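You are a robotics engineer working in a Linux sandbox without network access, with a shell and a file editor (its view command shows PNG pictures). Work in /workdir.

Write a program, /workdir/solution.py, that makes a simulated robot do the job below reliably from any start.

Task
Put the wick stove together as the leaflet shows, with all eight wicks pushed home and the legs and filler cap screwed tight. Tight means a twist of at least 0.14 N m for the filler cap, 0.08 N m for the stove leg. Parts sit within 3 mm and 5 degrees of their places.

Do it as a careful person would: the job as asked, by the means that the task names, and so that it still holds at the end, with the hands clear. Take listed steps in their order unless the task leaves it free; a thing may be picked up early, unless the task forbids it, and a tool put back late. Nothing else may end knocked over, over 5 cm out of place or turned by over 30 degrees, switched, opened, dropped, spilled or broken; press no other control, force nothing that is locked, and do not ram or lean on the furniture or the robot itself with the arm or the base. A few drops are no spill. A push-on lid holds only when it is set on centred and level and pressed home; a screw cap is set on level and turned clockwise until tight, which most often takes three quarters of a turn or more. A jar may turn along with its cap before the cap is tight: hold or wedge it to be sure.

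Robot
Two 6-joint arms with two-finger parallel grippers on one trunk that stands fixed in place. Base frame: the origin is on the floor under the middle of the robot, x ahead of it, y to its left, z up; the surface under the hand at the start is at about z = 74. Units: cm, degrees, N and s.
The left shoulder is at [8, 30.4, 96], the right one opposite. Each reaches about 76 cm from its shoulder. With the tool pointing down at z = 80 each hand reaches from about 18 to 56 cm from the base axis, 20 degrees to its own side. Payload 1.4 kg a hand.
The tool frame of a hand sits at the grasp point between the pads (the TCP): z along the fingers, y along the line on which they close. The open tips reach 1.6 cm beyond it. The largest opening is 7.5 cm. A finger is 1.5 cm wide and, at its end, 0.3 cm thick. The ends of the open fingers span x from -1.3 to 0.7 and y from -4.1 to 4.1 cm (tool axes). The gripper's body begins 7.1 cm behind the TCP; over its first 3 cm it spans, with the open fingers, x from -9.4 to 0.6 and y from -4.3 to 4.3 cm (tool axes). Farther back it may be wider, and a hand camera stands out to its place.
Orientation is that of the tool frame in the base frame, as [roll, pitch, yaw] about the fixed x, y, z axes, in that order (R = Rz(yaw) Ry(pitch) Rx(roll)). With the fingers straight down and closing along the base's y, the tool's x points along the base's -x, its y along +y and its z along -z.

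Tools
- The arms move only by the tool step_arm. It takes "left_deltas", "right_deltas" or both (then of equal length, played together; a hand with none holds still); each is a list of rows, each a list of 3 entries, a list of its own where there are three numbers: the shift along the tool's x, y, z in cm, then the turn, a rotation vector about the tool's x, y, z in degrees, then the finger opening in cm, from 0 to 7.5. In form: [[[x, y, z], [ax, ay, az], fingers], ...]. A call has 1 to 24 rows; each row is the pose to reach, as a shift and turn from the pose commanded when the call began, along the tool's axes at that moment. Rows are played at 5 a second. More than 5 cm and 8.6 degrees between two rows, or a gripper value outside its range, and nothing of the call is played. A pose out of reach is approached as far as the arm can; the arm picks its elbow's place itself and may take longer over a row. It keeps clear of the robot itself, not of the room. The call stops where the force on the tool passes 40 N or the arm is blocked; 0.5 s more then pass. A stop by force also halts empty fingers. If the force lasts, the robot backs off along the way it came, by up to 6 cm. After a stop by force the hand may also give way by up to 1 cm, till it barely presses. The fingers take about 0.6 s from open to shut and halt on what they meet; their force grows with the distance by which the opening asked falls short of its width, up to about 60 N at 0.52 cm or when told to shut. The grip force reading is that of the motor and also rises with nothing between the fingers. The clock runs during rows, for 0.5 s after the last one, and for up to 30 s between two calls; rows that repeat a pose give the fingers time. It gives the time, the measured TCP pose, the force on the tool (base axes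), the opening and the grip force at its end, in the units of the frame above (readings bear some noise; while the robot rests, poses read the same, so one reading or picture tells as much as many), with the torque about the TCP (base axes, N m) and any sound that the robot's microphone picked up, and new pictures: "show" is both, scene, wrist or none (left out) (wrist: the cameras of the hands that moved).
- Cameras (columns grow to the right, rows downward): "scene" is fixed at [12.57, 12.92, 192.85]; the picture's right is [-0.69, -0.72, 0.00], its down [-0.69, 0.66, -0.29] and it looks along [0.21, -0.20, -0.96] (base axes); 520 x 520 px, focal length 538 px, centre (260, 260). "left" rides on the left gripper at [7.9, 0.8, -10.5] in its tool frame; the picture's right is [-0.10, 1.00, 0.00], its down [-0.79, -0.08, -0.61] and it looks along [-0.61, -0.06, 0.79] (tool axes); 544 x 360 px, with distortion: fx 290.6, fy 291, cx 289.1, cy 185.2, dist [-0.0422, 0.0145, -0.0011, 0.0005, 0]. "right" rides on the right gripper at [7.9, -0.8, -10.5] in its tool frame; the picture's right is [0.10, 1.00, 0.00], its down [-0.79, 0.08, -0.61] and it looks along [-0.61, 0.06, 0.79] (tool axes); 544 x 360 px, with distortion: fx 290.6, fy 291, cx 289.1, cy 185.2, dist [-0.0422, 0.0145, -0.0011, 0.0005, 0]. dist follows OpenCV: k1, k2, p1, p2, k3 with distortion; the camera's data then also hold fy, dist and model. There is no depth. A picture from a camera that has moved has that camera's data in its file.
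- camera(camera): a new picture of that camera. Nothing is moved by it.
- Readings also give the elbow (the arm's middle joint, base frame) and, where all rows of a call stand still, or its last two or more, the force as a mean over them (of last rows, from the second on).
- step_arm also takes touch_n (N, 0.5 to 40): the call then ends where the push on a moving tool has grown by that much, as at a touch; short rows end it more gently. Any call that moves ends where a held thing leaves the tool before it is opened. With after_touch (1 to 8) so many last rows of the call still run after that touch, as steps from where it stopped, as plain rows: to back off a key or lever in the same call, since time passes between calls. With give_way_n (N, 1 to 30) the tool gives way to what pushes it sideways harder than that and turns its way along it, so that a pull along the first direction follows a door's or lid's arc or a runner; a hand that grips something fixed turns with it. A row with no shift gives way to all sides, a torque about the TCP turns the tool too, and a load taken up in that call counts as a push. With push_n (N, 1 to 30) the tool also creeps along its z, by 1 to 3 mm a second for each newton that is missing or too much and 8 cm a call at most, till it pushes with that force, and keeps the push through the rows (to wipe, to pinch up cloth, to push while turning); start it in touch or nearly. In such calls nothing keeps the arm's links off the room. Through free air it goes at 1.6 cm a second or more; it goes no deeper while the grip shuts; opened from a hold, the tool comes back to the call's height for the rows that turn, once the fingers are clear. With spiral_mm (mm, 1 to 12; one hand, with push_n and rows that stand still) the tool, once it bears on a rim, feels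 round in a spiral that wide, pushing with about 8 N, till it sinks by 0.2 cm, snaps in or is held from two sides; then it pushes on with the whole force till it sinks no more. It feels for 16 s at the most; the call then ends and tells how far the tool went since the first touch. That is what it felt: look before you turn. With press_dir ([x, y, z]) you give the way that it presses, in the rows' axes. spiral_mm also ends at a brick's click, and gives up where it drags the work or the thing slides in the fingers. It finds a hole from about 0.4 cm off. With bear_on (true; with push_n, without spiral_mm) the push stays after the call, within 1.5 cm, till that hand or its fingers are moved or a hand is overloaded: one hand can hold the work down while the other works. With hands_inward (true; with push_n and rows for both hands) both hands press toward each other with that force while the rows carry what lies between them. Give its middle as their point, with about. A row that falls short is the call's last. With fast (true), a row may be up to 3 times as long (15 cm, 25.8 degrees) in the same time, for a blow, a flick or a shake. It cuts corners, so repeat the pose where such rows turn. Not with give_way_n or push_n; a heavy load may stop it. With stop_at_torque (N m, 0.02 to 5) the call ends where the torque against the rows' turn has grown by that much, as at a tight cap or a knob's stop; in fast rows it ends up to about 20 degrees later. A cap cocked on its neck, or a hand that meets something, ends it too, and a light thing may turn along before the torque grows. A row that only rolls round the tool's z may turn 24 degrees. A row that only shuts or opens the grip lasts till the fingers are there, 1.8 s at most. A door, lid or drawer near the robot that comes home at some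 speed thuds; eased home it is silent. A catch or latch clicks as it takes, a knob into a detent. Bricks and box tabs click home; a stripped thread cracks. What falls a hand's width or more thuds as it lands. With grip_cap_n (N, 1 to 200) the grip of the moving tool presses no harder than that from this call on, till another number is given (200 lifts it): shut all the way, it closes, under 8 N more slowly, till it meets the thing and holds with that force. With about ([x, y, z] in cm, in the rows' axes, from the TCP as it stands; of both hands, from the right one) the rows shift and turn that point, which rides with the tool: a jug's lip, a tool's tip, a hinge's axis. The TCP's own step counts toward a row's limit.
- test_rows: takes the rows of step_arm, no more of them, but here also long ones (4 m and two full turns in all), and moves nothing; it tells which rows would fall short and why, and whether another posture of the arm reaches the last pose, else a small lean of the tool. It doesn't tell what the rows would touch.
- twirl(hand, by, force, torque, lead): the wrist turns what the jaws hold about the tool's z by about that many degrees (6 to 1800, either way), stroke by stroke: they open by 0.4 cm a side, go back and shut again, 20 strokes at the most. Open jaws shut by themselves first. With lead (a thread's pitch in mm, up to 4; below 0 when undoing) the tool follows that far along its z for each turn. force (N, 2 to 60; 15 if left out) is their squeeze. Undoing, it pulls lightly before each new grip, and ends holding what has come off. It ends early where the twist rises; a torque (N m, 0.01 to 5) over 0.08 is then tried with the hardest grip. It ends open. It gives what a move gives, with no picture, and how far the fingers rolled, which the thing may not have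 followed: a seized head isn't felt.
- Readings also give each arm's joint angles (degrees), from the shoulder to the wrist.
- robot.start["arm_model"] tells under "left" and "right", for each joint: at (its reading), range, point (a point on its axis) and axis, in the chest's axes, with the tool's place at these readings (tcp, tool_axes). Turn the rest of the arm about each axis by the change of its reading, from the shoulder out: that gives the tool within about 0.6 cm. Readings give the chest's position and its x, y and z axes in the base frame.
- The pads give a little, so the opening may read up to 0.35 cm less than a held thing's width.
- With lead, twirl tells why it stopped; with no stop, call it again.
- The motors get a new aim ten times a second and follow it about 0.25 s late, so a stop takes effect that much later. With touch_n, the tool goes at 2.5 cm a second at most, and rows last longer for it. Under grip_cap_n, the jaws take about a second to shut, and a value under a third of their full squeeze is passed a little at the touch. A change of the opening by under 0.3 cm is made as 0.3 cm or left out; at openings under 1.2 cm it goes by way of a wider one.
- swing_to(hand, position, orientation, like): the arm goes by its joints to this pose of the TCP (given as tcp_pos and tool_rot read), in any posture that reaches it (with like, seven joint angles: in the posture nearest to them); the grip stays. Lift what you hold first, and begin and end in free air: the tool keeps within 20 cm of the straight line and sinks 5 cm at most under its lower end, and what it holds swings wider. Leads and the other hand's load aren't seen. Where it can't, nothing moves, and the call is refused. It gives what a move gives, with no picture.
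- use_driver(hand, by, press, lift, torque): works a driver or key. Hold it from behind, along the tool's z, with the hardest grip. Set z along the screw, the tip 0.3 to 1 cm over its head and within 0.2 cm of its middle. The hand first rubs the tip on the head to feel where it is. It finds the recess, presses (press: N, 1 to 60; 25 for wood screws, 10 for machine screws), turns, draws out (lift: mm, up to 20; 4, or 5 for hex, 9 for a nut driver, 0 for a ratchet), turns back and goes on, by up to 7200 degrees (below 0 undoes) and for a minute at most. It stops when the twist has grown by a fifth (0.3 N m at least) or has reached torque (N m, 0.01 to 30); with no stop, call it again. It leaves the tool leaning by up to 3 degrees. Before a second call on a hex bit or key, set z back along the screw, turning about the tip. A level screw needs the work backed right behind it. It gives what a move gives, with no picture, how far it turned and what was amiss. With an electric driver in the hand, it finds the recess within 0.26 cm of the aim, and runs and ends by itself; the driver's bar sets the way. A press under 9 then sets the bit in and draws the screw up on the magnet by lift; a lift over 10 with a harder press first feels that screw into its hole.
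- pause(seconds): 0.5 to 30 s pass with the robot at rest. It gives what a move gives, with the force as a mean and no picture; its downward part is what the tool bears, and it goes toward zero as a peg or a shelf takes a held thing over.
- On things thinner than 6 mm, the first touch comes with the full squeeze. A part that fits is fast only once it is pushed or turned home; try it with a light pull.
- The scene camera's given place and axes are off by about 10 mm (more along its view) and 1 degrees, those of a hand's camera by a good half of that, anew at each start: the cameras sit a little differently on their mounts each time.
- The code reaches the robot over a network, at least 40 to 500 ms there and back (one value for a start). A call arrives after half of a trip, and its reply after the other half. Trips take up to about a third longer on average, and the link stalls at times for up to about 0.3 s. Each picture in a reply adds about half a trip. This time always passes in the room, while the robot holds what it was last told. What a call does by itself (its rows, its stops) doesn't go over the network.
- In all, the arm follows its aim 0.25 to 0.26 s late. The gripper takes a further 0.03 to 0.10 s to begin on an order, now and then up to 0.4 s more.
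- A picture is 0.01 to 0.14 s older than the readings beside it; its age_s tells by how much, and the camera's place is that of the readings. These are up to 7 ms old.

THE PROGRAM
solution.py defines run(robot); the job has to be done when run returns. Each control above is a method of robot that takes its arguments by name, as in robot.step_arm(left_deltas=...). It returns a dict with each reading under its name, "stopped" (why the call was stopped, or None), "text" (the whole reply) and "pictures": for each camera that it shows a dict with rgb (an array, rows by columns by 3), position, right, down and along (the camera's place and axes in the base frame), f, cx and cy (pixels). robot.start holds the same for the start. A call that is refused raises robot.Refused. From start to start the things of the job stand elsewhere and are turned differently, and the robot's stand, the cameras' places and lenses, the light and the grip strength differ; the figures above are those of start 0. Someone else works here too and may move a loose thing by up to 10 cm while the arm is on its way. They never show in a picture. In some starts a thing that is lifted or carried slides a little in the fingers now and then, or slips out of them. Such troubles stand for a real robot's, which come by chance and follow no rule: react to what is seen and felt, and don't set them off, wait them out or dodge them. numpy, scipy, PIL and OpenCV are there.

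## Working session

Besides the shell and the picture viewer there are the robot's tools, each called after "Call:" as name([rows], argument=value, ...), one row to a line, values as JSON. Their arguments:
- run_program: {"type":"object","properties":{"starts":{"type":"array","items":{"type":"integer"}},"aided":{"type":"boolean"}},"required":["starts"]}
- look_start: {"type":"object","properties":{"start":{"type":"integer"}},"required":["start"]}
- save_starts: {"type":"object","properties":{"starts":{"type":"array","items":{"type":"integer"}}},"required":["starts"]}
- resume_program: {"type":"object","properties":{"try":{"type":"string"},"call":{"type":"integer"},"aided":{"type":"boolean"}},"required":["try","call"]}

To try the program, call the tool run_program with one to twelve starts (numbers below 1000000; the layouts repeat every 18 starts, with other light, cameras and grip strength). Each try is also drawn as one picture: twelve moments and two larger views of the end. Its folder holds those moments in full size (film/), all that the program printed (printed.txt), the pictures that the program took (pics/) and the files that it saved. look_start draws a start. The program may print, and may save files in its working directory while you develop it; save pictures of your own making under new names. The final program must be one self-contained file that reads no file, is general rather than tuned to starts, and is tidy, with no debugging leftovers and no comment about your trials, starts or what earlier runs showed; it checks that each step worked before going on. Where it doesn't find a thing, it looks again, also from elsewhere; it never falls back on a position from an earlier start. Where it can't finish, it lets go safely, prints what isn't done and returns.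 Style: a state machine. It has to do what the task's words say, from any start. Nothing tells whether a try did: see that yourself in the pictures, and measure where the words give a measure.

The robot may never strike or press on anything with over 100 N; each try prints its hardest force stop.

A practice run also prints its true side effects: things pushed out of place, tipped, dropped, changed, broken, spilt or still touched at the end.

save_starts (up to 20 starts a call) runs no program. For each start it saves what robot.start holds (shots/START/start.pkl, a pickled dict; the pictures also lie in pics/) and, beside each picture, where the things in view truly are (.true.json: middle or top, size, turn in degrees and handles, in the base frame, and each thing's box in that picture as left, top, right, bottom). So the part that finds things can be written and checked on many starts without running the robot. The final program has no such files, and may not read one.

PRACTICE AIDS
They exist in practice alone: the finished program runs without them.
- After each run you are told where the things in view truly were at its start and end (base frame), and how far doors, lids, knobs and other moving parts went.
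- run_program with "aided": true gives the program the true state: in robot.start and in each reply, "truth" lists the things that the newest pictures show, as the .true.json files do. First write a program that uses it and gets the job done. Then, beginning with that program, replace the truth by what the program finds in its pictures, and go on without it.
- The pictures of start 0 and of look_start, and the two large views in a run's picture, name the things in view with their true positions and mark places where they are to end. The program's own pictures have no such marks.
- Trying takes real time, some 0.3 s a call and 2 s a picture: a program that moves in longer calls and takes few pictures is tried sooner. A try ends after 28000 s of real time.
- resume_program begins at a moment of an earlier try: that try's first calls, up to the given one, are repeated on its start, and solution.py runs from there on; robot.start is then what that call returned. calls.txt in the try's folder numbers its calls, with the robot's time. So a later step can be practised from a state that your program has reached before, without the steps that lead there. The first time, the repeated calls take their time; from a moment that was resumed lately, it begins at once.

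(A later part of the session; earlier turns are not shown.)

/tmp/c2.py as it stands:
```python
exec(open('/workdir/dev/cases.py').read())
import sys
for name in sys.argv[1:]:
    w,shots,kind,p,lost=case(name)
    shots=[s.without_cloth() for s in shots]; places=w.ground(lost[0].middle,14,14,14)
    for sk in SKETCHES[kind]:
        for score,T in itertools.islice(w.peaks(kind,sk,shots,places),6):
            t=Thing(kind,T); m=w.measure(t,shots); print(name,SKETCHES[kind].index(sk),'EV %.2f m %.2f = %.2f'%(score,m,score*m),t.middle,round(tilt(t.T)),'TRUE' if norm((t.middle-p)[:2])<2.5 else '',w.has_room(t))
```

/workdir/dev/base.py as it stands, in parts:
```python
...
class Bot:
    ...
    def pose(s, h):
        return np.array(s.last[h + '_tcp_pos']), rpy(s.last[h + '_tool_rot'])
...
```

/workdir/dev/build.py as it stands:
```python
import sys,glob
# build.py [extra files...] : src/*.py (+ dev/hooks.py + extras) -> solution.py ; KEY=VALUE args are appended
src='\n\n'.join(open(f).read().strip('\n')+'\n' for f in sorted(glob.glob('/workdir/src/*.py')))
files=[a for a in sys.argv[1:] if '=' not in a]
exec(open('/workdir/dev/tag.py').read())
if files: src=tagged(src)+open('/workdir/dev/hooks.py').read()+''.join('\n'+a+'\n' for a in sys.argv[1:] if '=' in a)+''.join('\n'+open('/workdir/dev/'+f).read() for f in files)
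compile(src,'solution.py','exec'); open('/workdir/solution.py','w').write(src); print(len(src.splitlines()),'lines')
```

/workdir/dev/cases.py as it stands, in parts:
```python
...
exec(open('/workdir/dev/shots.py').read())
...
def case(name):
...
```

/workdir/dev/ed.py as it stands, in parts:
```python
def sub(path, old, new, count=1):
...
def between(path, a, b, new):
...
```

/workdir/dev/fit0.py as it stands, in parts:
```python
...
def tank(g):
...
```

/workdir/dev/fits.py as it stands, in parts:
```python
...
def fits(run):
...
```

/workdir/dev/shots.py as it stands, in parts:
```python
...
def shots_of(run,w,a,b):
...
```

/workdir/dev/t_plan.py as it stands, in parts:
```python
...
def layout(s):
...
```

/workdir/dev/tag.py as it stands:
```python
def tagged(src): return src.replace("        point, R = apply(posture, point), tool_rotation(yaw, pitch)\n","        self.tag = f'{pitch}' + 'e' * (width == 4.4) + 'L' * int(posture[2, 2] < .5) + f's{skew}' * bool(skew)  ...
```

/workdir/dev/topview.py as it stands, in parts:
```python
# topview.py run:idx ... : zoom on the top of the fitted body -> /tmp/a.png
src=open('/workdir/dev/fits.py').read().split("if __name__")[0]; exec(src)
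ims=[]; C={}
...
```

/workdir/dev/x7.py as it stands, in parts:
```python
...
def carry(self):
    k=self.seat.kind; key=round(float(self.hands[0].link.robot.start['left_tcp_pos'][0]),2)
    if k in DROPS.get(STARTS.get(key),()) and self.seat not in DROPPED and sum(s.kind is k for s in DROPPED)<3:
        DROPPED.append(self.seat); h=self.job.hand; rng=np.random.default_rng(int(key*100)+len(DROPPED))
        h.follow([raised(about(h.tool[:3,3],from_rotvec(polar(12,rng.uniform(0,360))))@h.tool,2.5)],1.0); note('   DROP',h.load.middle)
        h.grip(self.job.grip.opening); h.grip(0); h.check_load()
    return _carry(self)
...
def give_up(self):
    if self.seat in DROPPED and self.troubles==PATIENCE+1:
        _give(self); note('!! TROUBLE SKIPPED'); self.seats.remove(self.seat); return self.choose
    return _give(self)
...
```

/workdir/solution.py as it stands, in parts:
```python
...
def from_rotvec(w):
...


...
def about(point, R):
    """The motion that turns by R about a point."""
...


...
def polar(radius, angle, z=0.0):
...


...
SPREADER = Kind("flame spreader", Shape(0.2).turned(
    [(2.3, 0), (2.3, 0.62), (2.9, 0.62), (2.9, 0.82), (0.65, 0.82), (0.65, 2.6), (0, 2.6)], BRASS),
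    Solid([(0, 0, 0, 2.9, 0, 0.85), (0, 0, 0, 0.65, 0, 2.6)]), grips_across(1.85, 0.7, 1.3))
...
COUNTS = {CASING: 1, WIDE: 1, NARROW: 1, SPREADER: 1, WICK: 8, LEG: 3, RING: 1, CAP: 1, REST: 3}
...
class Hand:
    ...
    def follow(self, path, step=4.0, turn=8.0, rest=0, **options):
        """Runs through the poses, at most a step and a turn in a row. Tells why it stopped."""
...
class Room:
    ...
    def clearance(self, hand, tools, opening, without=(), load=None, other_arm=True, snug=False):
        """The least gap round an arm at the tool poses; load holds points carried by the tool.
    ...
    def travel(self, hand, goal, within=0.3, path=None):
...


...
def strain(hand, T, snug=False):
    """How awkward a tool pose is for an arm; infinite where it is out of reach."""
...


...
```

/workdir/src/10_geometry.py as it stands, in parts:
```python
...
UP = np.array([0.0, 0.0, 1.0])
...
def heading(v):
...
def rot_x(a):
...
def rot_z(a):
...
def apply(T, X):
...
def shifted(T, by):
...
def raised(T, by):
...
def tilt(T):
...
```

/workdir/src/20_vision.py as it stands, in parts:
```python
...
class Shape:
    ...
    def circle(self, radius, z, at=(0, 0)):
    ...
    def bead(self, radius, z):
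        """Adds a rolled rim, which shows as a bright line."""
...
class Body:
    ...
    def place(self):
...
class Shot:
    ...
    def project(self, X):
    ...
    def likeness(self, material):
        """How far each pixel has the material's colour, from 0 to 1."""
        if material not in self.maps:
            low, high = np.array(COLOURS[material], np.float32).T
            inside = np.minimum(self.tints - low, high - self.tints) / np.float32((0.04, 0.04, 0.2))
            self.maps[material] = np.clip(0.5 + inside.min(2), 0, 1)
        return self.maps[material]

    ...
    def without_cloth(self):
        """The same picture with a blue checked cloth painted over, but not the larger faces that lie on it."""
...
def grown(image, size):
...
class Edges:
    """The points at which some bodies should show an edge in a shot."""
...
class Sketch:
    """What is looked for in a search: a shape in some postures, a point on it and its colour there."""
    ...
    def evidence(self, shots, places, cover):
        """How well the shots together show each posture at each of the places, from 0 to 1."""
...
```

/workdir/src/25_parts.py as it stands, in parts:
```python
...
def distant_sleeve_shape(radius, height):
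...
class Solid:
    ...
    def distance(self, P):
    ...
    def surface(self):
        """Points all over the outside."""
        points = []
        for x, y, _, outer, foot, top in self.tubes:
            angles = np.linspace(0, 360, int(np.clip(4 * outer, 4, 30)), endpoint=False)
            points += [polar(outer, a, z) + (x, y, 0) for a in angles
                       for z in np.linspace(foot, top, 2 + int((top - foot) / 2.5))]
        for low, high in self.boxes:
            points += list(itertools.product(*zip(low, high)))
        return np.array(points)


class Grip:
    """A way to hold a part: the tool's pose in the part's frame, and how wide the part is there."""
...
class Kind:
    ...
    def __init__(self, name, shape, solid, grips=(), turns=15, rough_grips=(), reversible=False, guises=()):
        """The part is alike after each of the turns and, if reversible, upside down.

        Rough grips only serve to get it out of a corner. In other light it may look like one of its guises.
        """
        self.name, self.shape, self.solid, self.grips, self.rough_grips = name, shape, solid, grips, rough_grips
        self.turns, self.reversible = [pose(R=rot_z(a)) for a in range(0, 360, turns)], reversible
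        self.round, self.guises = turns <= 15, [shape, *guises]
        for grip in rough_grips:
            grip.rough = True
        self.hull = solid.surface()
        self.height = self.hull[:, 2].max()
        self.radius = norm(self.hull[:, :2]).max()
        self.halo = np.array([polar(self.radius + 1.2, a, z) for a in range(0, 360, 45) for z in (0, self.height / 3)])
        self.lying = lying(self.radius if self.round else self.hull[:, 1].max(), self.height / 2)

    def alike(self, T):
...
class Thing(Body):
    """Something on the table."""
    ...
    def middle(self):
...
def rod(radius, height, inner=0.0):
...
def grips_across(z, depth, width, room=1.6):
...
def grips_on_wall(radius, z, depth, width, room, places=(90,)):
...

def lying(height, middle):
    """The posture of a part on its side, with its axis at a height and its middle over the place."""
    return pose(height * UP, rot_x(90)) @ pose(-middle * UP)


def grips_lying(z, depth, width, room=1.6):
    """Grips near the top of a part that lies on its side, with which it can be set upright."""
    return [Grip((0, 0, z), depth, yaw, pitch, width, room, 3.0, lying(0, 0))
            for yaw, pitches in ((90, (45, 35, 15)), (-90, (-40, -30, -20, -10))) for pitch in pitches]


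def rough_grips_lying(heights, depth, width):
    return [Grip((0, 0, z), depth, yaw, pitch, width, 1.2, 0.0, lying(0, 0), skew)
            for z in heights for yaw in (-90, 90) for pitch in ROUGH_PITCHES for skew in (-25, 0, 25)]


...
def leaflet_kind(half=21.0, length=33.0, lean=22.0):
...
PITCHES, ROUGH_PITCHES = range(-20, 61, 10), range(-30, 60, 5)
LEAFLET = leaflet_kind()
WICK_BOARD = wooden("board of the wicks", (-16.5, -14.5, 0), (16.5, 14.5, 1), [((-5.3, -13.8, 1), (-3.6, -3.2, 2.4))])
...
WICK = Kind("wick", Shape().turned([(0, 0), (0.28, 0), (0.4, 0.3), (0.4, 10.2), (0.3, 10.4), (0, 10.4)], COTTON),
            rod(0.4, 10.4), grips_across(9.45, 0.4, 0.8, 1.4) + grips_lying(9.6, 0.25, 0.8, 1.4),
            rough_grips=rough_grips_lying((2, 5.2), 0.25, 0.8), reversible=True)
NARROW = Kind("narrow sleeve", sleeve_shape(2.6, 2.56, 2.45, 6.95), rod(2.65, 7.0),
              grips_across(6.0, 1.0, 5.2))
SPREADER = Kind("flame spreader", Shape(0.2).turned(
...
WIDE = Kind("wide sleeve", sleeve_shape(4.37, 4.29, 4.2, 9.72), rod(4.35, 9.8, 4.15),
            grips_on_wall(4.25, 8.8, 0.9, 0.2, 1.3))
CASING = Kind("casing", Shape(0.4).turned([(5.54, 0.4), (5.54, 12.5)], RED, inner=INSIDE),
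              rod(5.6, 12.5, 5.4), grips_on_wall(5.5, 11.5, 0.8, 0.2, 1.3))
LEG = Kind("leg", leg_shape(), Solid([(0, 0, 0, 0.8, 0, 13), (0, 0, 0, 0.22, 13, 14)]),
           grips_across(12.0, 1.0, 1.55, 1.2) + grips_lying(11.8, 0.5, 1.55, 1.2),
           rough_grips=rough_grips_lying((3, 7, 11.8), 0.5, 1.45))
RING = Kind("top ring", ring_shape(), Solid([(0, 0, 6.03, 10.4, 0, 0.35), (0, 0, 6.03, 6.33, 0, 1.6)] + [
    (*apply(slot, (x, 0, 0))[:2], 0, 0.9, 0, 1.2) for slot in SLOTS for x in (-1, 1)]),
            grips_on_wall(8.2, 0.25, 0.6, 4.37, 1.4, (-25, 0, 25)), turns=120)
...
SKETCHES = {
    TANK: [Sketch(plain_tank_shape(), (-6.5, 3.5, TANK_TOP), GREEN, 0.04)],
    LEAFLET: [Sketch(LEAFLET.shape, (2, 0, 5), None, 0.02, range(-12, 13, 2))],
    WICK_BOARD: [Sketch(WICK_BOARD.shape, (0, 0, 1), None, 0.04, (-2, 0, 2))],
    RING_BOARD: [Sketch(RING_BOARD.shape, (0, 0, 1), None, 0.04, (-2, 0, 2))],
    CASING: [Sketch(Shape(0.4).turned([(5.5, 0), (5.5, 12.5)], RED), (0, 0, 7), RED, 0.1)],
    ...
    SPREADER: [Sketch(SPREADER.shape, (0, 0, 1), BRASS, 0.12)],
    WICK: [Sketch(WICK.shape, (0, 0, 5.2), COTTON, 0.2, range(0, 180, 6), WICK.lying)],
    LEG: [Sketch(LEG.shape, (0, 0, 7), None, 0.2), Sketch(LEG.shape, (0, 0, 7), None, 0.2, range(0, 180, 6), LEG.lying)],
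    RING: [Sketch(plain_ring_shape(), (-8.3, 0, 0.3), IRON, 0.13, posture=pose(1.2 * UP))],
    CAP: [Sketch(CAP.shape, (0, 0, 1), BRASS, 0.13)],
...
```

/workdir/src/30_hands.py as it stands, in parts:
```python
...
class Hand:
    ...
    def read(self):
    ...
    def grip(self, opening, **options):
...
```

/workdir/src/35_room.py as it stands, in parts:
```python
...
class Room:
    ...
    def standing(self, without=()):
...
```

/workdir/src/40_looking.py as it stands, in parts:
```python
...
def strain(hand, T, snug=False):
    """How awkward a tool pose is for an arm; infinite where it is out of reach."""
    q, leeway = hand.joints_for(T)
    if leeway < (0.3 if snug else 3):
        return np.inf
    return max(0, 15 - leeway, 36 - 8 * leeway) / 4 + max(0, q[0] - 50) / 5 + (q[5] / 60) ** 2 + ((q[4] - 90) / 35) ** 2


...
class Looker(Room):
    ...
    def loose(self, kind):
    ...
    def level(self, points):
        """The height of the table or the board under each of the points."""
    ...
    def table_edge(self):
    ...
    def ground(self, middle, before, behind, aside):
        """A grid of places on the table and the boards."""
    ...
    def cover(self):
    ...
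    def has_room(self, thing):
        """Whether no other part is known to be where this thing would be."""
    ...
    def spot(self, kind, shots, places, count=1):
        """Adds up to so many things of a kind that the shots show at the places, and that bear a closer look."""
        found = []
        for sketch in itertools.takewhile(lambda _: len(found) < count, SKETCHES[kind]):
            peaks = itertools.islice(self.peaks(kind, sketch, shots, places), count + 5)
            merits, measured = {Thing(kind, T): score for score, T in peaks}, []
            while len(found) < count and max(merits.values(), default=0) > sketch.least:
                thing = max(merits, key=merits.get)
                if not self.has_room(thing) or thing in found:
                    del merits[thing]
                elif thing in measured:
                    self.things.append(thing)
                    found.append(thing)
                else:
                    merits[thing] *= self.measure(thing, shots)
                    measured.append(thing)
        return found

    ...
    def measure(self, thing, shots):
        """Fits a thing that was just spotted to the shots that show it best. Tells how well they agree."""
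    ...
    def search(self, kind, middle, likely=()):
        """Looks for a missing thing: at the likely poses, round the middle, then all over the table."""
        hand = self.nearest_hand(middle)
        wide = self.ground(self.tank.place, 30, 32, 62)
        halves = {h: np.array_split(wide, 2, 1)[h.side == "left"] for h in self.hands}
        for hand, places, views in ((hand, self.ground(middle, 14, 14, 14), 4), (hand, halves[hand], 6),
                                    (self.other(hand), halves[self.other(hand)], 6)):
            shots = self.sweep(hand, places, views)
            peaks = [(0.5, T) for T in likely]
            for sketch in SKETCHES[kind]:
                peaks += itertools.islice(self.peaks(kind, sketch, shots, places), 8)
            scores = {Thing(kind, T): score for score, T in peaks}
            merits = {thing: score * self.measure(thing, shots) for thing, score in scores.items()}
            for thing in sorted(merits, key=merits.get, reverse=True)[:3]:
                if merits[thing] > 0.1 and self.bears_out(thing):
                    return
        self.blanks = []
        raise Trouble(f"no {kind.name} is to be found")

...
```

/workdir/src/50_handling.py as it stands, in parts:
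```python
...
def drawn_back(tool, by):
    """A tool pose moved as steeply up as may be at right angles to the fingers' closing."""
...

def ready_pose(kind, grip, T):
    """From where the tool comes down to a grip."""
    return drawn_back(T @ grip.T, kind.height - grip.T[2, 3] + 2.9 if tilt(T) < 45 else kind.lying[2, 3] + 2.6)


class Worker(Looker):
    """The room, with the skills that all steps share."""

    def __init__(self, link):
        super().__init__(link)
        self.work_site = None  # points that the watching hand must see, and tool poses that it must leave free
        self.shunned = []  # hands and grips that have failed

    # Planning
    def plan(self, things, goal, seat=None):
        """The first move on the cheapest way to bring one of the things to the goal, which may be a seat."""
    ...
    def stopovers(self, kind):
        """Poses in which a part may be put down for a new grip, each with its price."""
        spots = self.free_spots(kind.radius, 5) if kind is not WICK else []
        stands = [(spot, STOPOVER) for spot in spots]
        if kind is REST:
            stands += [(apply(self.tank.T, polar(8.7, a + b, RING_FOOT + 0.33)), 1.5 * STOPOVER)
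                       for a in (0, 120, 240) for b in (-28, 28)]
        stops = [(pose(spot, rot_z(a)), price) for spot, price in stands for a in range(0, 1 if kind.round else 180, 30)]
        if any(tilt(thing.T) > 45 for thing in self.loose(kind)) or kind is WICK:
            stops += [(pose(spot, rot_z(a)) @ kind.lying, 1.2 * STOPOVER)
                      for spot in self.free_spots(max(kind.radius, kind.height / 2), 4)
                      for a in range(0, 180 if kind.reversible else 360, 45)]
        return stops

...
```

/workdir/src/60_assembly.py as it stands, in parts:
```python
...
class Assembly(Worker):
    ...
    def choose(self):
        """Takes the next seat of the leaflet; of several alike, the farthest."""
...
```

```bash
cd /workdir && cat > /tmp/e.py <<'E'
exec(open('/workdir/dev/ed.py').read())
f='25_parts.py'
sub(f,"int(np.clip(4 * outer, 4, 30))","4 * int(min(outer + 1, 8))")
sub(f,"""        self.lying = lying(self.radius if self.round else self.hull[:, 1].max(), self.height / 2)
""","""        self.lying = self.resting(90)

    def resting(self, angle):
        \"\"\"The posture of the part when it is tipped by an angle, with its middle over the place.\"\"\"
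        T = pose(R=rot_x(angle)) @ pose(-self.height / 2 * UP)
        return raised(T, -apply(T, self.hull)[:, 2].min())
""")
between(f,"def lying(height, middle):","def rough_grips_lying",'''def grips_lying(z, depth, width, room=1.6, walls=(0,)):
    """Grips near the top of a part that lies on its side, with which it can be set upright."""
    return [Grip((x, 0, z), depth, yaw, pitch, width, room, 3.0, ON_SIDE) for x in walls
            for yaw, pitches in ((90, (55, 45, 35, 15)), (-90, (-40, -30, -20, -10))) for pitch in pitches]


''')
s=open('src/'+f).read().replace('lying(0, 0)','ON_SIDE'); open('src/'+f,'w').write(s)
sub(f,"LEAFLET = leaflet_kind()","ON_SIDE = pose(R=rot_x(90))\nLEAFLET = leaflet_kind()")
sub(f,"grips_across(6.0, 1.0, 5.2))","""grips_across(6.0, 1.0, 5.2) + grips_lying(5.5, 0.7, 5.2),
              rough_grips=rough_grips_lying((2, 3.5), 0.7, 5.2, 0), reversible=True)""")
sub(f,"grips_on_wall(4.25, 8.8, 0.9, 0.2, 1.3))","grips_on_wall(4.25, 8.8, 0.9, 0.2, 1.3) + grips_lying(8.8, 0.7, 0.2, 1.5, (-4.25, 4.25)), reversible=True)")
sub(f,"""inner=INSIDE),
              rod(5.6, 12.5, 5.4), grips_on_wall(5.5, 11.5, 0.8, 0.2, 1.3))""","""inner=INSIDE), rod(5.6, 12.5, 5.4),
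              grips_on_wall(5.5, 11.5, 0.8, 0.2, 1.3) + grips_lying(11.5, 0.7, 0.2, 1.5, (-5.5, 5.5)), reversible=True)""")
sub(f,"def rough_grips_lying(heights, depth, width):","def rough_grips_lying(heights, depth, width, askew=25):")
sub(f,"for skew in (-25, 0, 25)]","for skew in sorted({-askew, 0, askew})]")
between(f,"    WICK: [Sketch(WICK.shape","    RING: [Sketch",'''    LEG: [Sketch(LEG.shape, (0, 0, 7), None, 0.2)],
''')
s=open('src/'+f).read().rstrip()+'''
FALLEN = {
    CASING: [Sketch(SKETCHES[CASING][0].shape, (0, 0, 6.2), RED, 0.1, range(0, 180, 10), CASING.lying)],
    WIDE: [Sketch(distant_sleeve_shape(4.35, 9.8).bead(4.35, 0), (0, 3, 4.9), None, 0.12, range(0, 180, 10), WIDE.lying)],
    NARROW: [Sketch(distant_sleeve_shape(2.62, 7).bead(2.62, 0), (0, 2, 3.5), None, 0.12, range(0, 180, 10), NARROW.lying)],
    WICK: [Sketch(WICK.shape, (0, 0, 5.2), COTTON, 0.2, range(0, 180, 6), WICK.lying)],
    LEG: [Sketch(LEG.shape, (0, 0, 7), None, 0.2, range(0, 180, 6), LEG.lying)]}
'''
open('src/'+f,'w').write(s)
f='40_looking.py'
sub(f,"len(found) < count, SKETCHES[kind])","len(found) < count, SKETCHES.get(kind, []))")
sub(f,"            for sketch in SKETCHES[kind]:\n","            for sketch in SKETCHES.get(kind, []) + FALLEN.get(kind, []):\n")
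f='50_handling.py'
between(f,"def ready_pose","class Worker",'''def ready_pose(kind, grip, T):
    """From where the tool comes to a grip: from above or, for a wall, from before the part's mouth."""
    tool, free = T @ grip.T, kind.height - grip.T[2, 3] + 2.9
    if grip.width < 0.5:
        return shifted(tool, free * T[:3, 2])
    return drawn_back(tool, free if tilt(T) < 45 else kind.lying[2, 3] + 2.6)


''')
sub(f,"""            return np.inf
        price = max(""","""            return np.inf
        tools += [ready_pose(thing.kind, grip, T)] * bool(tilt(T) > 45)
        price = max(""")
sub(f,"if any(tilt(thing.T) > 45 for thing in self.loose(kind)) or kind is WICK:","if kind.rough_grips and any(tilt(thing.T) > 45 for thing in self.loose(kind)) or kind is WICK:")
E
python3 /tmp/e.py; cat dev/ed.py; python3 dev/build.py; sed -i "s/ 'l9':/ 'n6':('28_6',409,415,'NARROW',(55.4,-2.1,76.6)),'l9':/" dev/cases.py; cp /tmp/c2.py dev/c2.py; time python3 dev/c2.py n6
```

```text
def sub(path, old, new, count=1):
    path='/workdir/src/'+path if '/' not in path else path
    s=open(path).read(); assert s.count(old)>=1, (path, old[:60]); open(path,'w').write(s.replace(old,new,count))
def between(path, a, b, new):
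    path='/workdir/src/'+path if '/' not in path else path
    s=open(path).read(); i=s.index(a); j=s.index(b,i) if b else len(s); open(path,'w').write(s[:i]+new+s[j:])
2480 lines
n6 0 EV 0.18 m 0.31 = 0.06 [52.89 -1.29 77.49] 0  True
n6 0 EV 0.16 m 0.21 = 0.03 [ 56.16 -13.21  78.49] 0  True
n6 0 EV 0.16 m 0.17 = 0.03 [ 58.75 -13.36  78.49] 0  True
n6 0 EV 0.16 m 0.36 = 0.06 [55.69 -1.23 77.51] 0 TRUE True
n6 0 EV 0.15 m 0.21 = 0.03 [50.7  -4.73 77.51] 0  True
real	0m10.508s
user	0m10.547s
sys	0m0.128s
```

```bash
cd /workdir && sed -i 's/for sk in SKETCHES\[kind\]:/for n,sk in enumerate(SKETCHES.get(kind,[])+FALLEN.get(kind,[])):/; s/SKETCHES\[kind\].index(sk)/n/' dev/c2.py && time python3 dev/c2.py n6; cat dev/t_plan.py | head -40; grep -n "shapes" -A6 dev/*.py | grep -A6 "def shapes" | head -12
```

```text
n6 0 EV 0.18 m 0.31 = 0.06 [52.89 -1.29 77.49] 0  True
n6 0 EV 0.16 m 0.21 = 0.03 [ 56.16 -13.21  78.49] 0  True
n6 0 EV 0.16 m 0.17 = 0.03 [ 58.75 -13.36  78.49] 0  True
n6 0 EV 0.16 m 0.36 = 0.06 [55.69 -1.23 77.51] 0 TRUE True
n6 0 EV 0.15 m 0.21 = 0.03 [50.7  -4.73 77.51] 0  True
n6 1 EV 0.39 m 0.18 = 0.07 [ 39.6  -11.18  77.64] 90  True
n6 1 EV 0.32 m 0.16 = 0.05 [ 39.61 -14.69  77.64] 90  True
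n6 1 EV 0.27 m 0.21 = 0.06 [ 39.59 -10.84  77.65] 90  True
n6 1 EV 0.25 m 0.27 = 0.07 [43.68 -3.71 76.65] 90  True
n6 1 EV 0.22 m 0.11 = 0.02 [65.94  2.98 76.65] 90  True
n6 1 EV 0.22 m 0.15 = 0.03 [68.52  1.87 73.3 ] 85  False
exec(open('/workdir/dev/surv.py').read())
NAMES={'narrow pierced sleeve':NARROW,'flame spreader':SPREADER,'wide pierced sleeve':WIDE,'burner casing':CASING,'pan rest':REST}
K={k.name:k for k in globals().values() if isinstance(k,Kind)}
def layout(s):
    S=surv(s); w=Assembly(FL(S['start'])); w.things=[Thing(K[n],T) for n,T in pickle.load(open(f'/workdir/dev/lay{s}.pkl','rb'))]
    w.tank=w.things[0]; w.tank.fitted=True; w.boards=w.things[1:3]; w.rack=[t for t in w.things if t.kind is RACK][0]; w.leaflet=[t for t in w.things if t.kind is LEAFLET][0]
    tt=[t for t in S['all'] if t['name']=='stove tank'][0]; M=w.tank.T@inverse(pose((*tt['centre'][:2],74),rot_z(tt['yaw']+90)))
    for t in S['all']:
        if t['name'] in NAMES:
            k=NAMES[t['name']]; c=apply(M,t['centre']); L=[x for x in w.things if x.kind is k]
            if min([norm(x.middle-c) for x in L],default=99)>2:
                if len(L)==COUNTS[k]: w.things.remove(L[-1])
                R=rot_z(t['yaw'])@(rot_x(90) if t['tilt']>60 else np.eye(3)); w.things.append(Thing(k,pose(c,R)@pose(-k.height/2*UP)))
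    for t in w.loose(REST):
        if abs(wrap(tilt(t.T),90))<4:
            k=2 if tilt(t.T)<45 else 1; t.T=about(t.middle,turn_onto(t.T[:3,k]*np.sign(t.T[2,k]),UP))@t.T; t.T=raised(t.T,w.level(t.middle)-apply(t.T,REST.hull)[:,2].min())
    if w.missing(CAP): w.things.append(Thing(CAP,pose((22,47,74))))
    return w
if __name__=='__main__':
  for s in map(int,sys.argv[1:]):
    w=layout(s); out=[]; t0=time.time(); w.things=[t for t in w.things if t.place[0]>18]; w.draw_tank_near=lambda:0
    while w.arrange()!=w.choose: w.job.thing.T=w.job.goal; out.append(f'clear {w.job.thing.kind.name} {w.job.goal[:3,3]}')
    w.tank.T[0,3]-=w.way_in()*(w.way_in()>=3)
    while w.open_seats():
        w.choose(); seat=w.seat
        if not w.loose(seat.kind): seat.thing=1; continue
        txt=seat.kind.name.split()[-1][:3]+':'
        for hop in range(4):
            things=sorted(w.loose(seat.kind),key=lambda t:norm(t.place-w.tank.place))[:3]; thing=things[0]
            try: p=w.plan(things,w.tank.T@seat.T,seat)
            except Trouble: txt+=f'NONE{thing.place[:2].round().astype(int)}t{tilt(thing.T):.0f}'; break
            thing=p.thing; thing.T=p.goal; sw=''
            if p.direct and seat.torque: lo,hi=w.swing(p.hand,thing,p.goal@p.grip.T,p.goal[:3,3],p.grip.opening,5); sw=f'/{hi-lo}'
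            txt+=f"{p.hand.side[0]}{p.grip.tag}{sw}"+(f'({p.price:.0f})' if p.price>12 else '')
            if p.direct: break
            txt+=f">{'F' if p.goal[2,3]>85 else 'T'}{'l' if tilt(p.goal)>45 else ''}>"
        if seat.kind in (CAP,REST) or p.price>12 or 'NONE' in txt or '>' in txt: out.append(txt)
        thing.T=w.tank.T@seat.T; thing.fitted=True; seat.thing=thing
    print(s,w.tank.place[:2].round(),' '.join(out).replace('wic:',''),'%.0fs'%(time.time()-t0),flush=True)
dev/fits.py:4:def shapes():
dev/fits.py-5-    d={('kind',k.name):k.shape for k in globals().values() if isinstance(k,Kind) and k.shape}
dev/fits.py-6-    d.update({('finger',s):f for s,f in FINGER_SHAPES.items()}); d['palm',0]=PALM
dev/fits.py-7-    d.update({('sketch',k.name+str(i)):x.shape for k,L in SKETCHES.items() for i,x in enumerate(L) if x.shape is not k.shape}); return d
dev/fits.py-8-def picture(run,call):
dev/fits.py-9-    F=sorted(glob.glob(rundir(run)+'/pics/*.png'),key=lambda f:int(os.path.basename(f).split('_')[0])); f=F[call[2]-NP[run]][:-4]
dev/fits.py-10-    p=json.load(open(f+'.json')); p['rgb']=cv2.imread(f+'.png')[...,::-1]; return p
real	0m22.718s
user	0m22.790s
sys	0m0.100s
```

```bash
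cd /workdir && cat > /tmp/v.py <<'E'
exec(open('/workdir/dev/cases.py').read())
w,shots,kind,p,lost=case('n6'); shots=[s.without_cloth() for s in shots]
sk=FALLEN[NARROW][0]; places=w.ground(p,3,3,3)
for S in [[s] for s in shots]+[shots]:
    e=sk.evidence(S,places,w.cover()); i=np.unravel_index(e.argmax(),e.shape); print(e.max().round(2),i[0]*10,places[i[1:]])
t=Thing(kind,shifted(sk.postures[i[0]],places[i[1:]])); print(w.has_room(t),w.measure(t,shots),t.middle)
more=[s.without_cloth() for s in shots_of('28_6',w,425,436)][:4]
ims=[]
for s in shots+more[:2]:
    g=s.relief-cv2.GaussianBlur(s.relief,(0,0),3)
    c=np.sqrt(np.maximum(cv2.GaussianBlur(cv2.cornerMinEigenVal(s.relief,5),(0,0),2),0))
    im=np.uint8(np.clip(s.rgb,0,255))
    for x,y in s.project(Edges(s,[t]).X): cv2.circle(im,(int(x+.5),int(y+.5)),0,(255,0,255))
    ims.append(np.hstack([im[:220],np.dstack([np.uint8(np.clip(c*30,0,255))]*3)[:220]]))
cv2.imwrite('/tmp/a.png',np.vstack(ims)[...,::-1])
E
python3 /tmp/v.py
```

```text
0.21 90 [52.4 -3.9 74. ]
0.16 110 [54.5 -4.2 74. ]
0.19 90 [53.9 -0.3 74. ]
0.23 90 [53.6 -5.1 74. ]
0.21 90 [54.5 -4.2 74. ]
True 0.37815839554969993 [54.64 -4.39 76.66]
```

View /tmp/a.png

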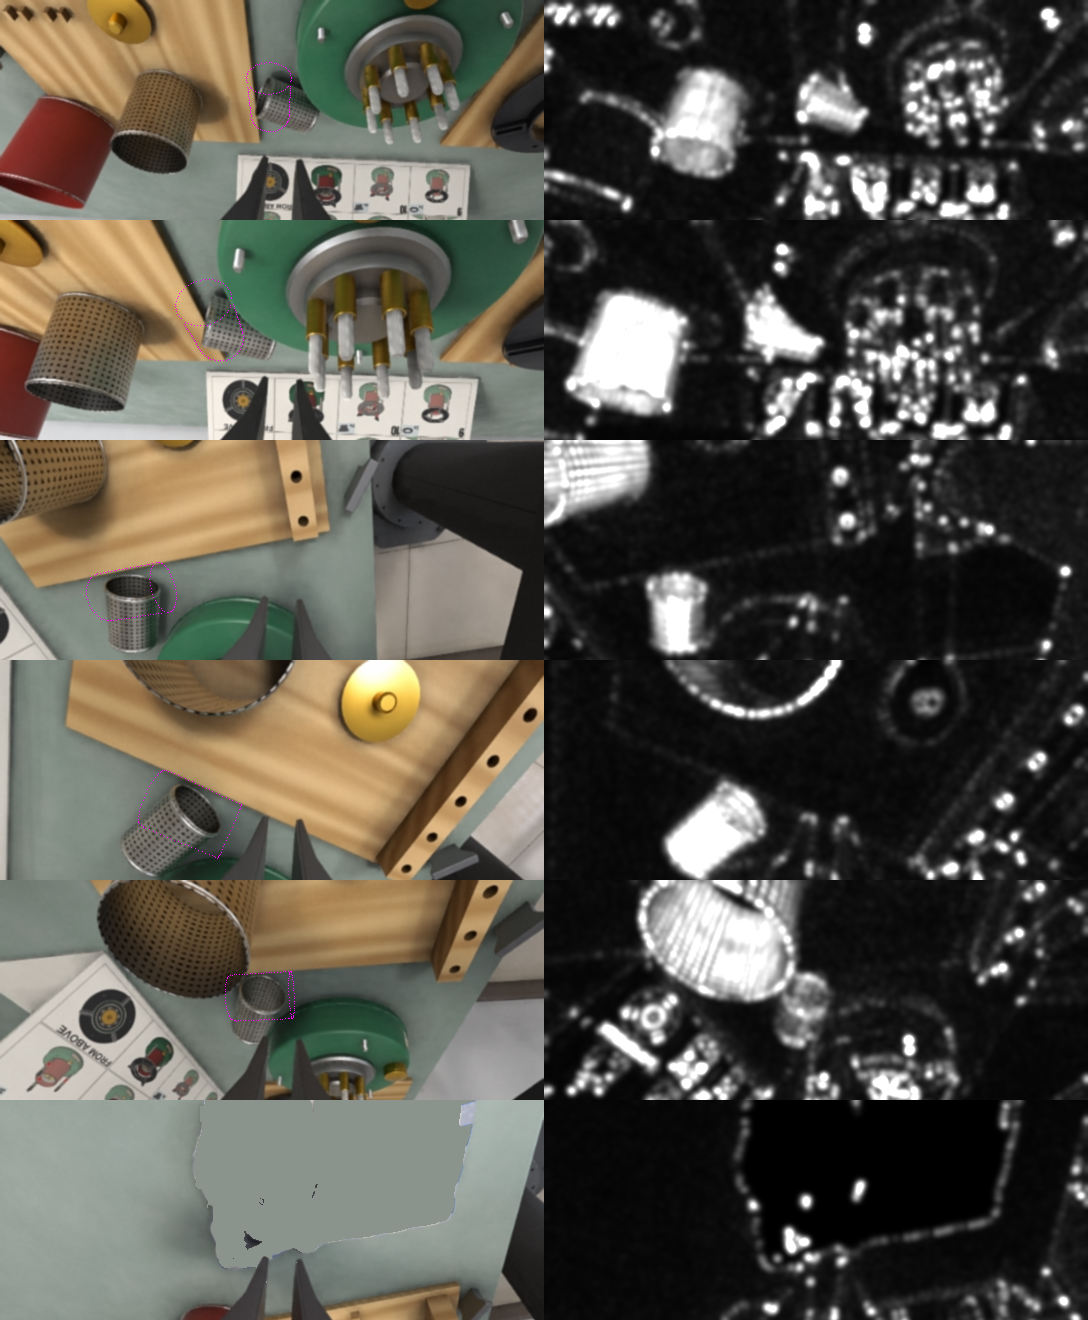

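```bash
cd /workdir && cat > /tmp/e.py <<'E'
exec(open('/workdir/dev/ed.py').read())
sub('20_vision.py','''        """How far each pixel has the material's colour, from 0 to 1."""
        if material not in self.maps:
''','''        """How far each pixel has the material's colour, or the speckles of pierced sheet, from 0 to 1."""
        if material == MESH:
            speckles = cv2.GaussianBlur(np.sqrt(np.abs(cv2.cornerMinEigenVal(self.relief, 3))), (0, 0), 2)
            return np.clip(speckles - 2.0, 0, 1)
        if material not in self.maps:
''')
sub('25_parts.py',"(0, 3, 4.9), None","(0, 3, 4.9), MESH")
sub('25_parts.py',"(0, 2, 3.5), None","(0, 2, 3.5), MESH")
E
python3 /tmp/e.py; python3 dev/build.py; sed -i 's/^    c=np.sqrt.*/    c=s.likeness(MESH)*8.5/' /tmp/v.py; python3 /tmp/v.py; python3 dev/c2.py n6 | tail -n +6
```

```text
2483 lines
0.18 170 [55.7 -2.4 74. ]
0.2 70 [58.1 -3.9 74. ]
0.2 150 [54.8 -4.2 74. ]
0.2 160 [55.1 -3.9 74. ]
0.21 150 [56.  -1.5 74. ]
True 0.7051171220507605 [55.81 -1.92 76.61]
n6 1 EV 0.26 m 0.71 = 0.18 [55.82 -1.95 76.6 ] 89 TRUE True
n6 1 EV 0.18 m 0.49 = 0.09 [54.72 -4.17 76.63] 90 TRUE True
n6 1 EV 0.14 m 0.44 = 0.06 [57.01  0.55 76.64] 90  True
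n6 1 EV 0.13 m 0.38 = 0.05 [52.63 -2.99 76.65] 90  True
n6 1 EV 0.13 m 0.42 = 0.05 [57.02 -3.77 76.65] 90 TRUE True
```

View /tmp/a.png

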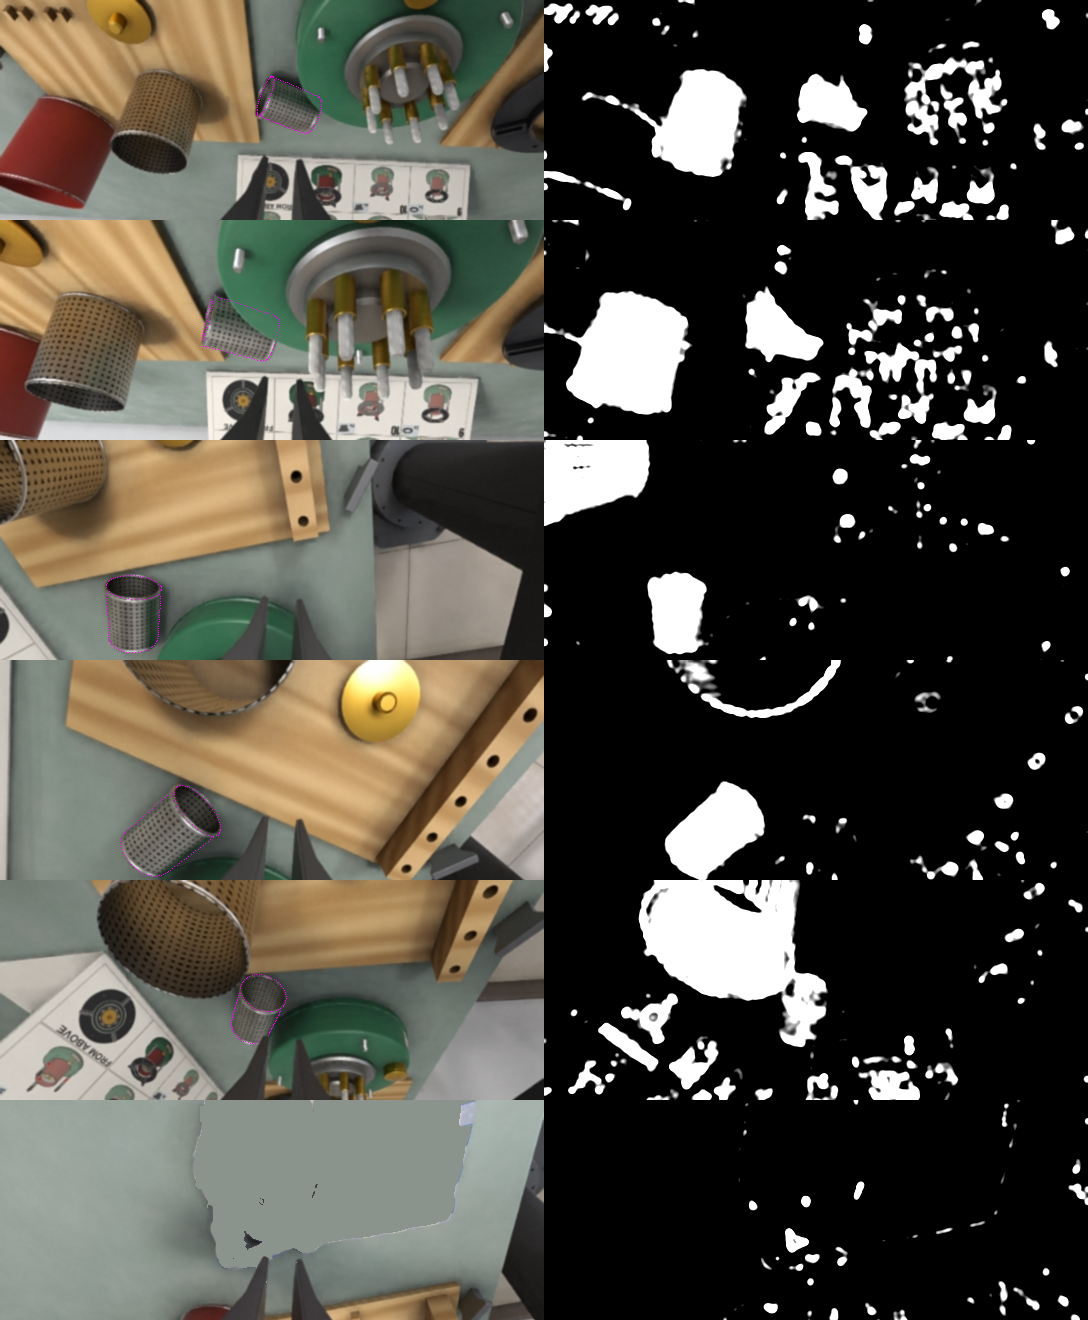

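```bash
cd /workdir && cat > /tmp/e.py <<'E'
exec(open('/workdir/dev/ed.py').read())
sub('20_vision.py',"return np.clip(speckles - 2.0, 0, 1)","return 1 - grown(np.clip(3.0 - speckles, 0, 1), 5)")
E
python3 /tmp/e.py; python3 dev/build.py; python3 dev/c2.py n6 | tail -n +6
cat > dev/t_fall.py <<'E'
# t_fall.py KIND tilt n : plans for a fallen part at random places near where it stood
exec(open('/workdir/dev/t_plan.py').read().split("if __name__")[0])
kind=globals()[sys.argv[1]]; tl=float(sys.argv[2]); rng=np.random.default_rng(3)
for s in range(int(sys.argv[3])):
    w=layout(s%18); w.things=[t for t in w.things if t.place[0]>18]; t0=time.time()
    while True:
        w.choose(); seat=w.seat
        if seat.kind is kind: break
        thing=w.loose(seat.kind)[0]; thing.T=w.tank.T@seat.T; thing.fitted=True; seat.thing=thing
    thing=w.loose(kind)[0]; home=thing.place.copy()
    while True:
        p=home+[*rng.normal(0,6,2),0]; p[2]=w.level(p); thing.T=pose(p,rot_z(rng.uniform(0,360)))@kind.resting(tl)
        if w.distance(apply(thing.T,kind.hull),w.standing([thing])).min()>-.05 and p[0]>w.table_edge(): break
    txt=f'{s} {thing.middle[:2].round()} h{heading(thing.T[:3,2]):.0f} '
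    for hop in range(4):
        try: p=w.plan([thing],w.tank.T@seat.T,seat)
        except Trouble: txt+='NONE'; break
        thing.T=p.goal; txt+=f"{p.hand.side[0]}{p.grip.tag}({p.price:.0f})"
        if p.direct: break
        txt+=f">t{tilt(p.goal):.0f}>"
    print(txt,'%.0fs'%(time.time()-t0),flush=True)
E
(timeout 500 python3 dev/t_fall.py NARROW 90 8 > /tmp/o1 2>&1 &) ; timeout 500 python3 dev/t_fall.py WIDE 90 8; cat /tmp/o1
```

```text
2483 lines
n6 1 EV 0.25 m 0.71 = 0.18 [55.82 -1.95 76.6 ] 89 TRUE True
n6 1 EV 0.17 m 0.38 = 0.06 [53.65 -2.68 76.63] 90 TRUE True
n6 1 EV 0.14 m 0.40 = 0.06 [54.63 -0.15 76.66] 90 TRUE True
n6 1 EV 0.13 m 0.41 = 0.05 [56.05 -3.58 76.62] 90 TRUE True
0 [ 44. -22.] h66 r60(12) 4s
1 [ 43. -14.] h174 r35L(18) 4s
2 [ 69. -14.] h96 NONE 4s
3 [ 56. -22.] h176 r35L(14) 4s
4 [49. -8.] h143 r60(12) 4s
5 [57. -9.] h-89 l45L(18) 6s
6 [ 66. -14.] h23 r35L(15) 4s
0 [ 37. -16.] h-162 r45L(27)>t0>r20(3) 8s
1 [ 41. -14.] h66 l-20L(26) 5s
2 [ 54. -11.] h96 l55L(27)>t0>l10(3) 6s
3 [ 42. -16.] h176 NONE 9sTraceback (most recent call last):
  File "/workdir/dev/t_fall.py", line 5, in <module>
    w=layout(s%18); w.things=[t for t in w.things if t.place[0]>18]; t0=time.time()
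  File "<string>", line 5, in layout
FileNotFoundError: [Errno 2] No such file or directory: '/workdir/dev/lay7.pkl'
```

```bash
cd /workdir && cat > /tmp/e.py <<'E'
exec(open('/workdir/dev/ed.py').read())
f='/workdir/dev/x7.py'
sub(f,"DROPS.get(STARTS.get(key),())","DROPS.get(STARTS.get(key),DROPS.get('all',()))")
sub(f,"""        h.follow([raised(about(h.tool[:3,3],from_rotvec(polar(12,rng.uniform(0,360))))@h.tool,2.5)],1.0);""",
"""        big=globals().get('TUMBLE',0)
        for _ in range(200):
            T=raised(about(h.tool[:3,3],from_rotvec(polar(rng.uniform(25,60 if k.height<3 else 40) if big else 12,rng.uniform(0,360))))@h.tool,rng.uniform(4,9) if big else 2.5)
            if strain(h,T)<9 and self.clearance(h,[T],4,load=apply(h.hold,k.hull))>1: break
        self.travel(h,T,1.0);""")
sub(f,"self.seats.remove(self.seat); return","self.seats=[s for s in self.seats if s is not self.seat and not (self.seat.kind is NARROW and s.kind is SPREADER)]; return")
sub('/workdir/dev/fits.py',"for k,L in SKETCHES.items() for i,x in enumerate(L)","for k in COUNTS|SKETCHES for i,x in enumerate(SKETCHES.get(k,[])+FALLEN.get(k,[]))")
E
python3 /tmp/e.py; grep -n "SKETCHES" dev/{fits,x4,x7,log*,build,tag}.py 2>/dev/null | cut -c1-220; python3 dev/build.py x4.py x7.py "$(cat dev/starts.txt)" 'DROPS={"all":[CAP,NARROW,SPREADER,WIDE,CASING]}' 'SKIP=[WICK,LEG,RING,REST]' PATIENCE=3 TUMBLE=1; grep -n "SKETCHES" solution.py | cut -c1-200; rm -rf bak/src_run29; cp -r src bak/src_run29; pgrep -f t_fall; df -h /workdir | tail -1
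```

```text
dev/fits.py:7:    d.update({('sketch',k.name+str(i)):x.shape for k in COUNTS|SKETCHES for i,x in enumerate(SKETCHES.get(k,[])+FALLEN.get(k,[])) if x.shape is not k.shape}); return d
2669 lines
980:SKETCHES = {
995:    CASING: [Sketch(SKETCHES[CASING][0].shape, (0, 0, 6.2), RED, 0.1, range(0, 180, 10), CASING.lying)],
1570:        for sketch in itertools.takewhile(lambda _: len(found) < count, SKETCHES.get(kind, [])):
1625:            body = Body(SKETCHES[thing.kind][0].shape, thing.T)
1641:            for sketch in SKETCHES.get(kind, []) + FALLEN.get(kind, []):
2516:    d.update({('sketch', k.name + str(i)): x.shape for k, L in SKETCHES.items() for i, x in enumerate(L) if x.shape is not k.shape})
2534:    note('   EV', [k.name for k, L in SKETCHES.items() if self in L][0], len(shots), *out, '%.1fs' % (time.time() - t)); return E
/dev/vda        252G  5.0G   77G   7% /
```

```bash
cd /workdir && F=$(grep -ln "note('   EV'" dev/*.py); echo $F; sed -i "s/for k, L in SKETCHES.items() if self in L/for k, L in [*SKETCHES.items(), *FALLEN.items()] if self in L/; s/for k, L in SKETCHES.items() for i, x in enumerate(L) if/for k in COUNTS | SKETCHES for i, x in enumerate(SKETCHES.get(k, []) + FALLEN.get(k, [])) if/" $F; python3 dev/build.py x4.py x7.py "$(cat dev/starts.txt)" 'DROPS={"all":[CAP,NARROW,SPREADER,WIDE,CASING]}' 'SKIP=[WICK,LEG,RING,REST]' PATIENCE=3 TUMBLE=1; python3 -c "import solution"
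```

```text
dev/hooks.py
2669 lines
```

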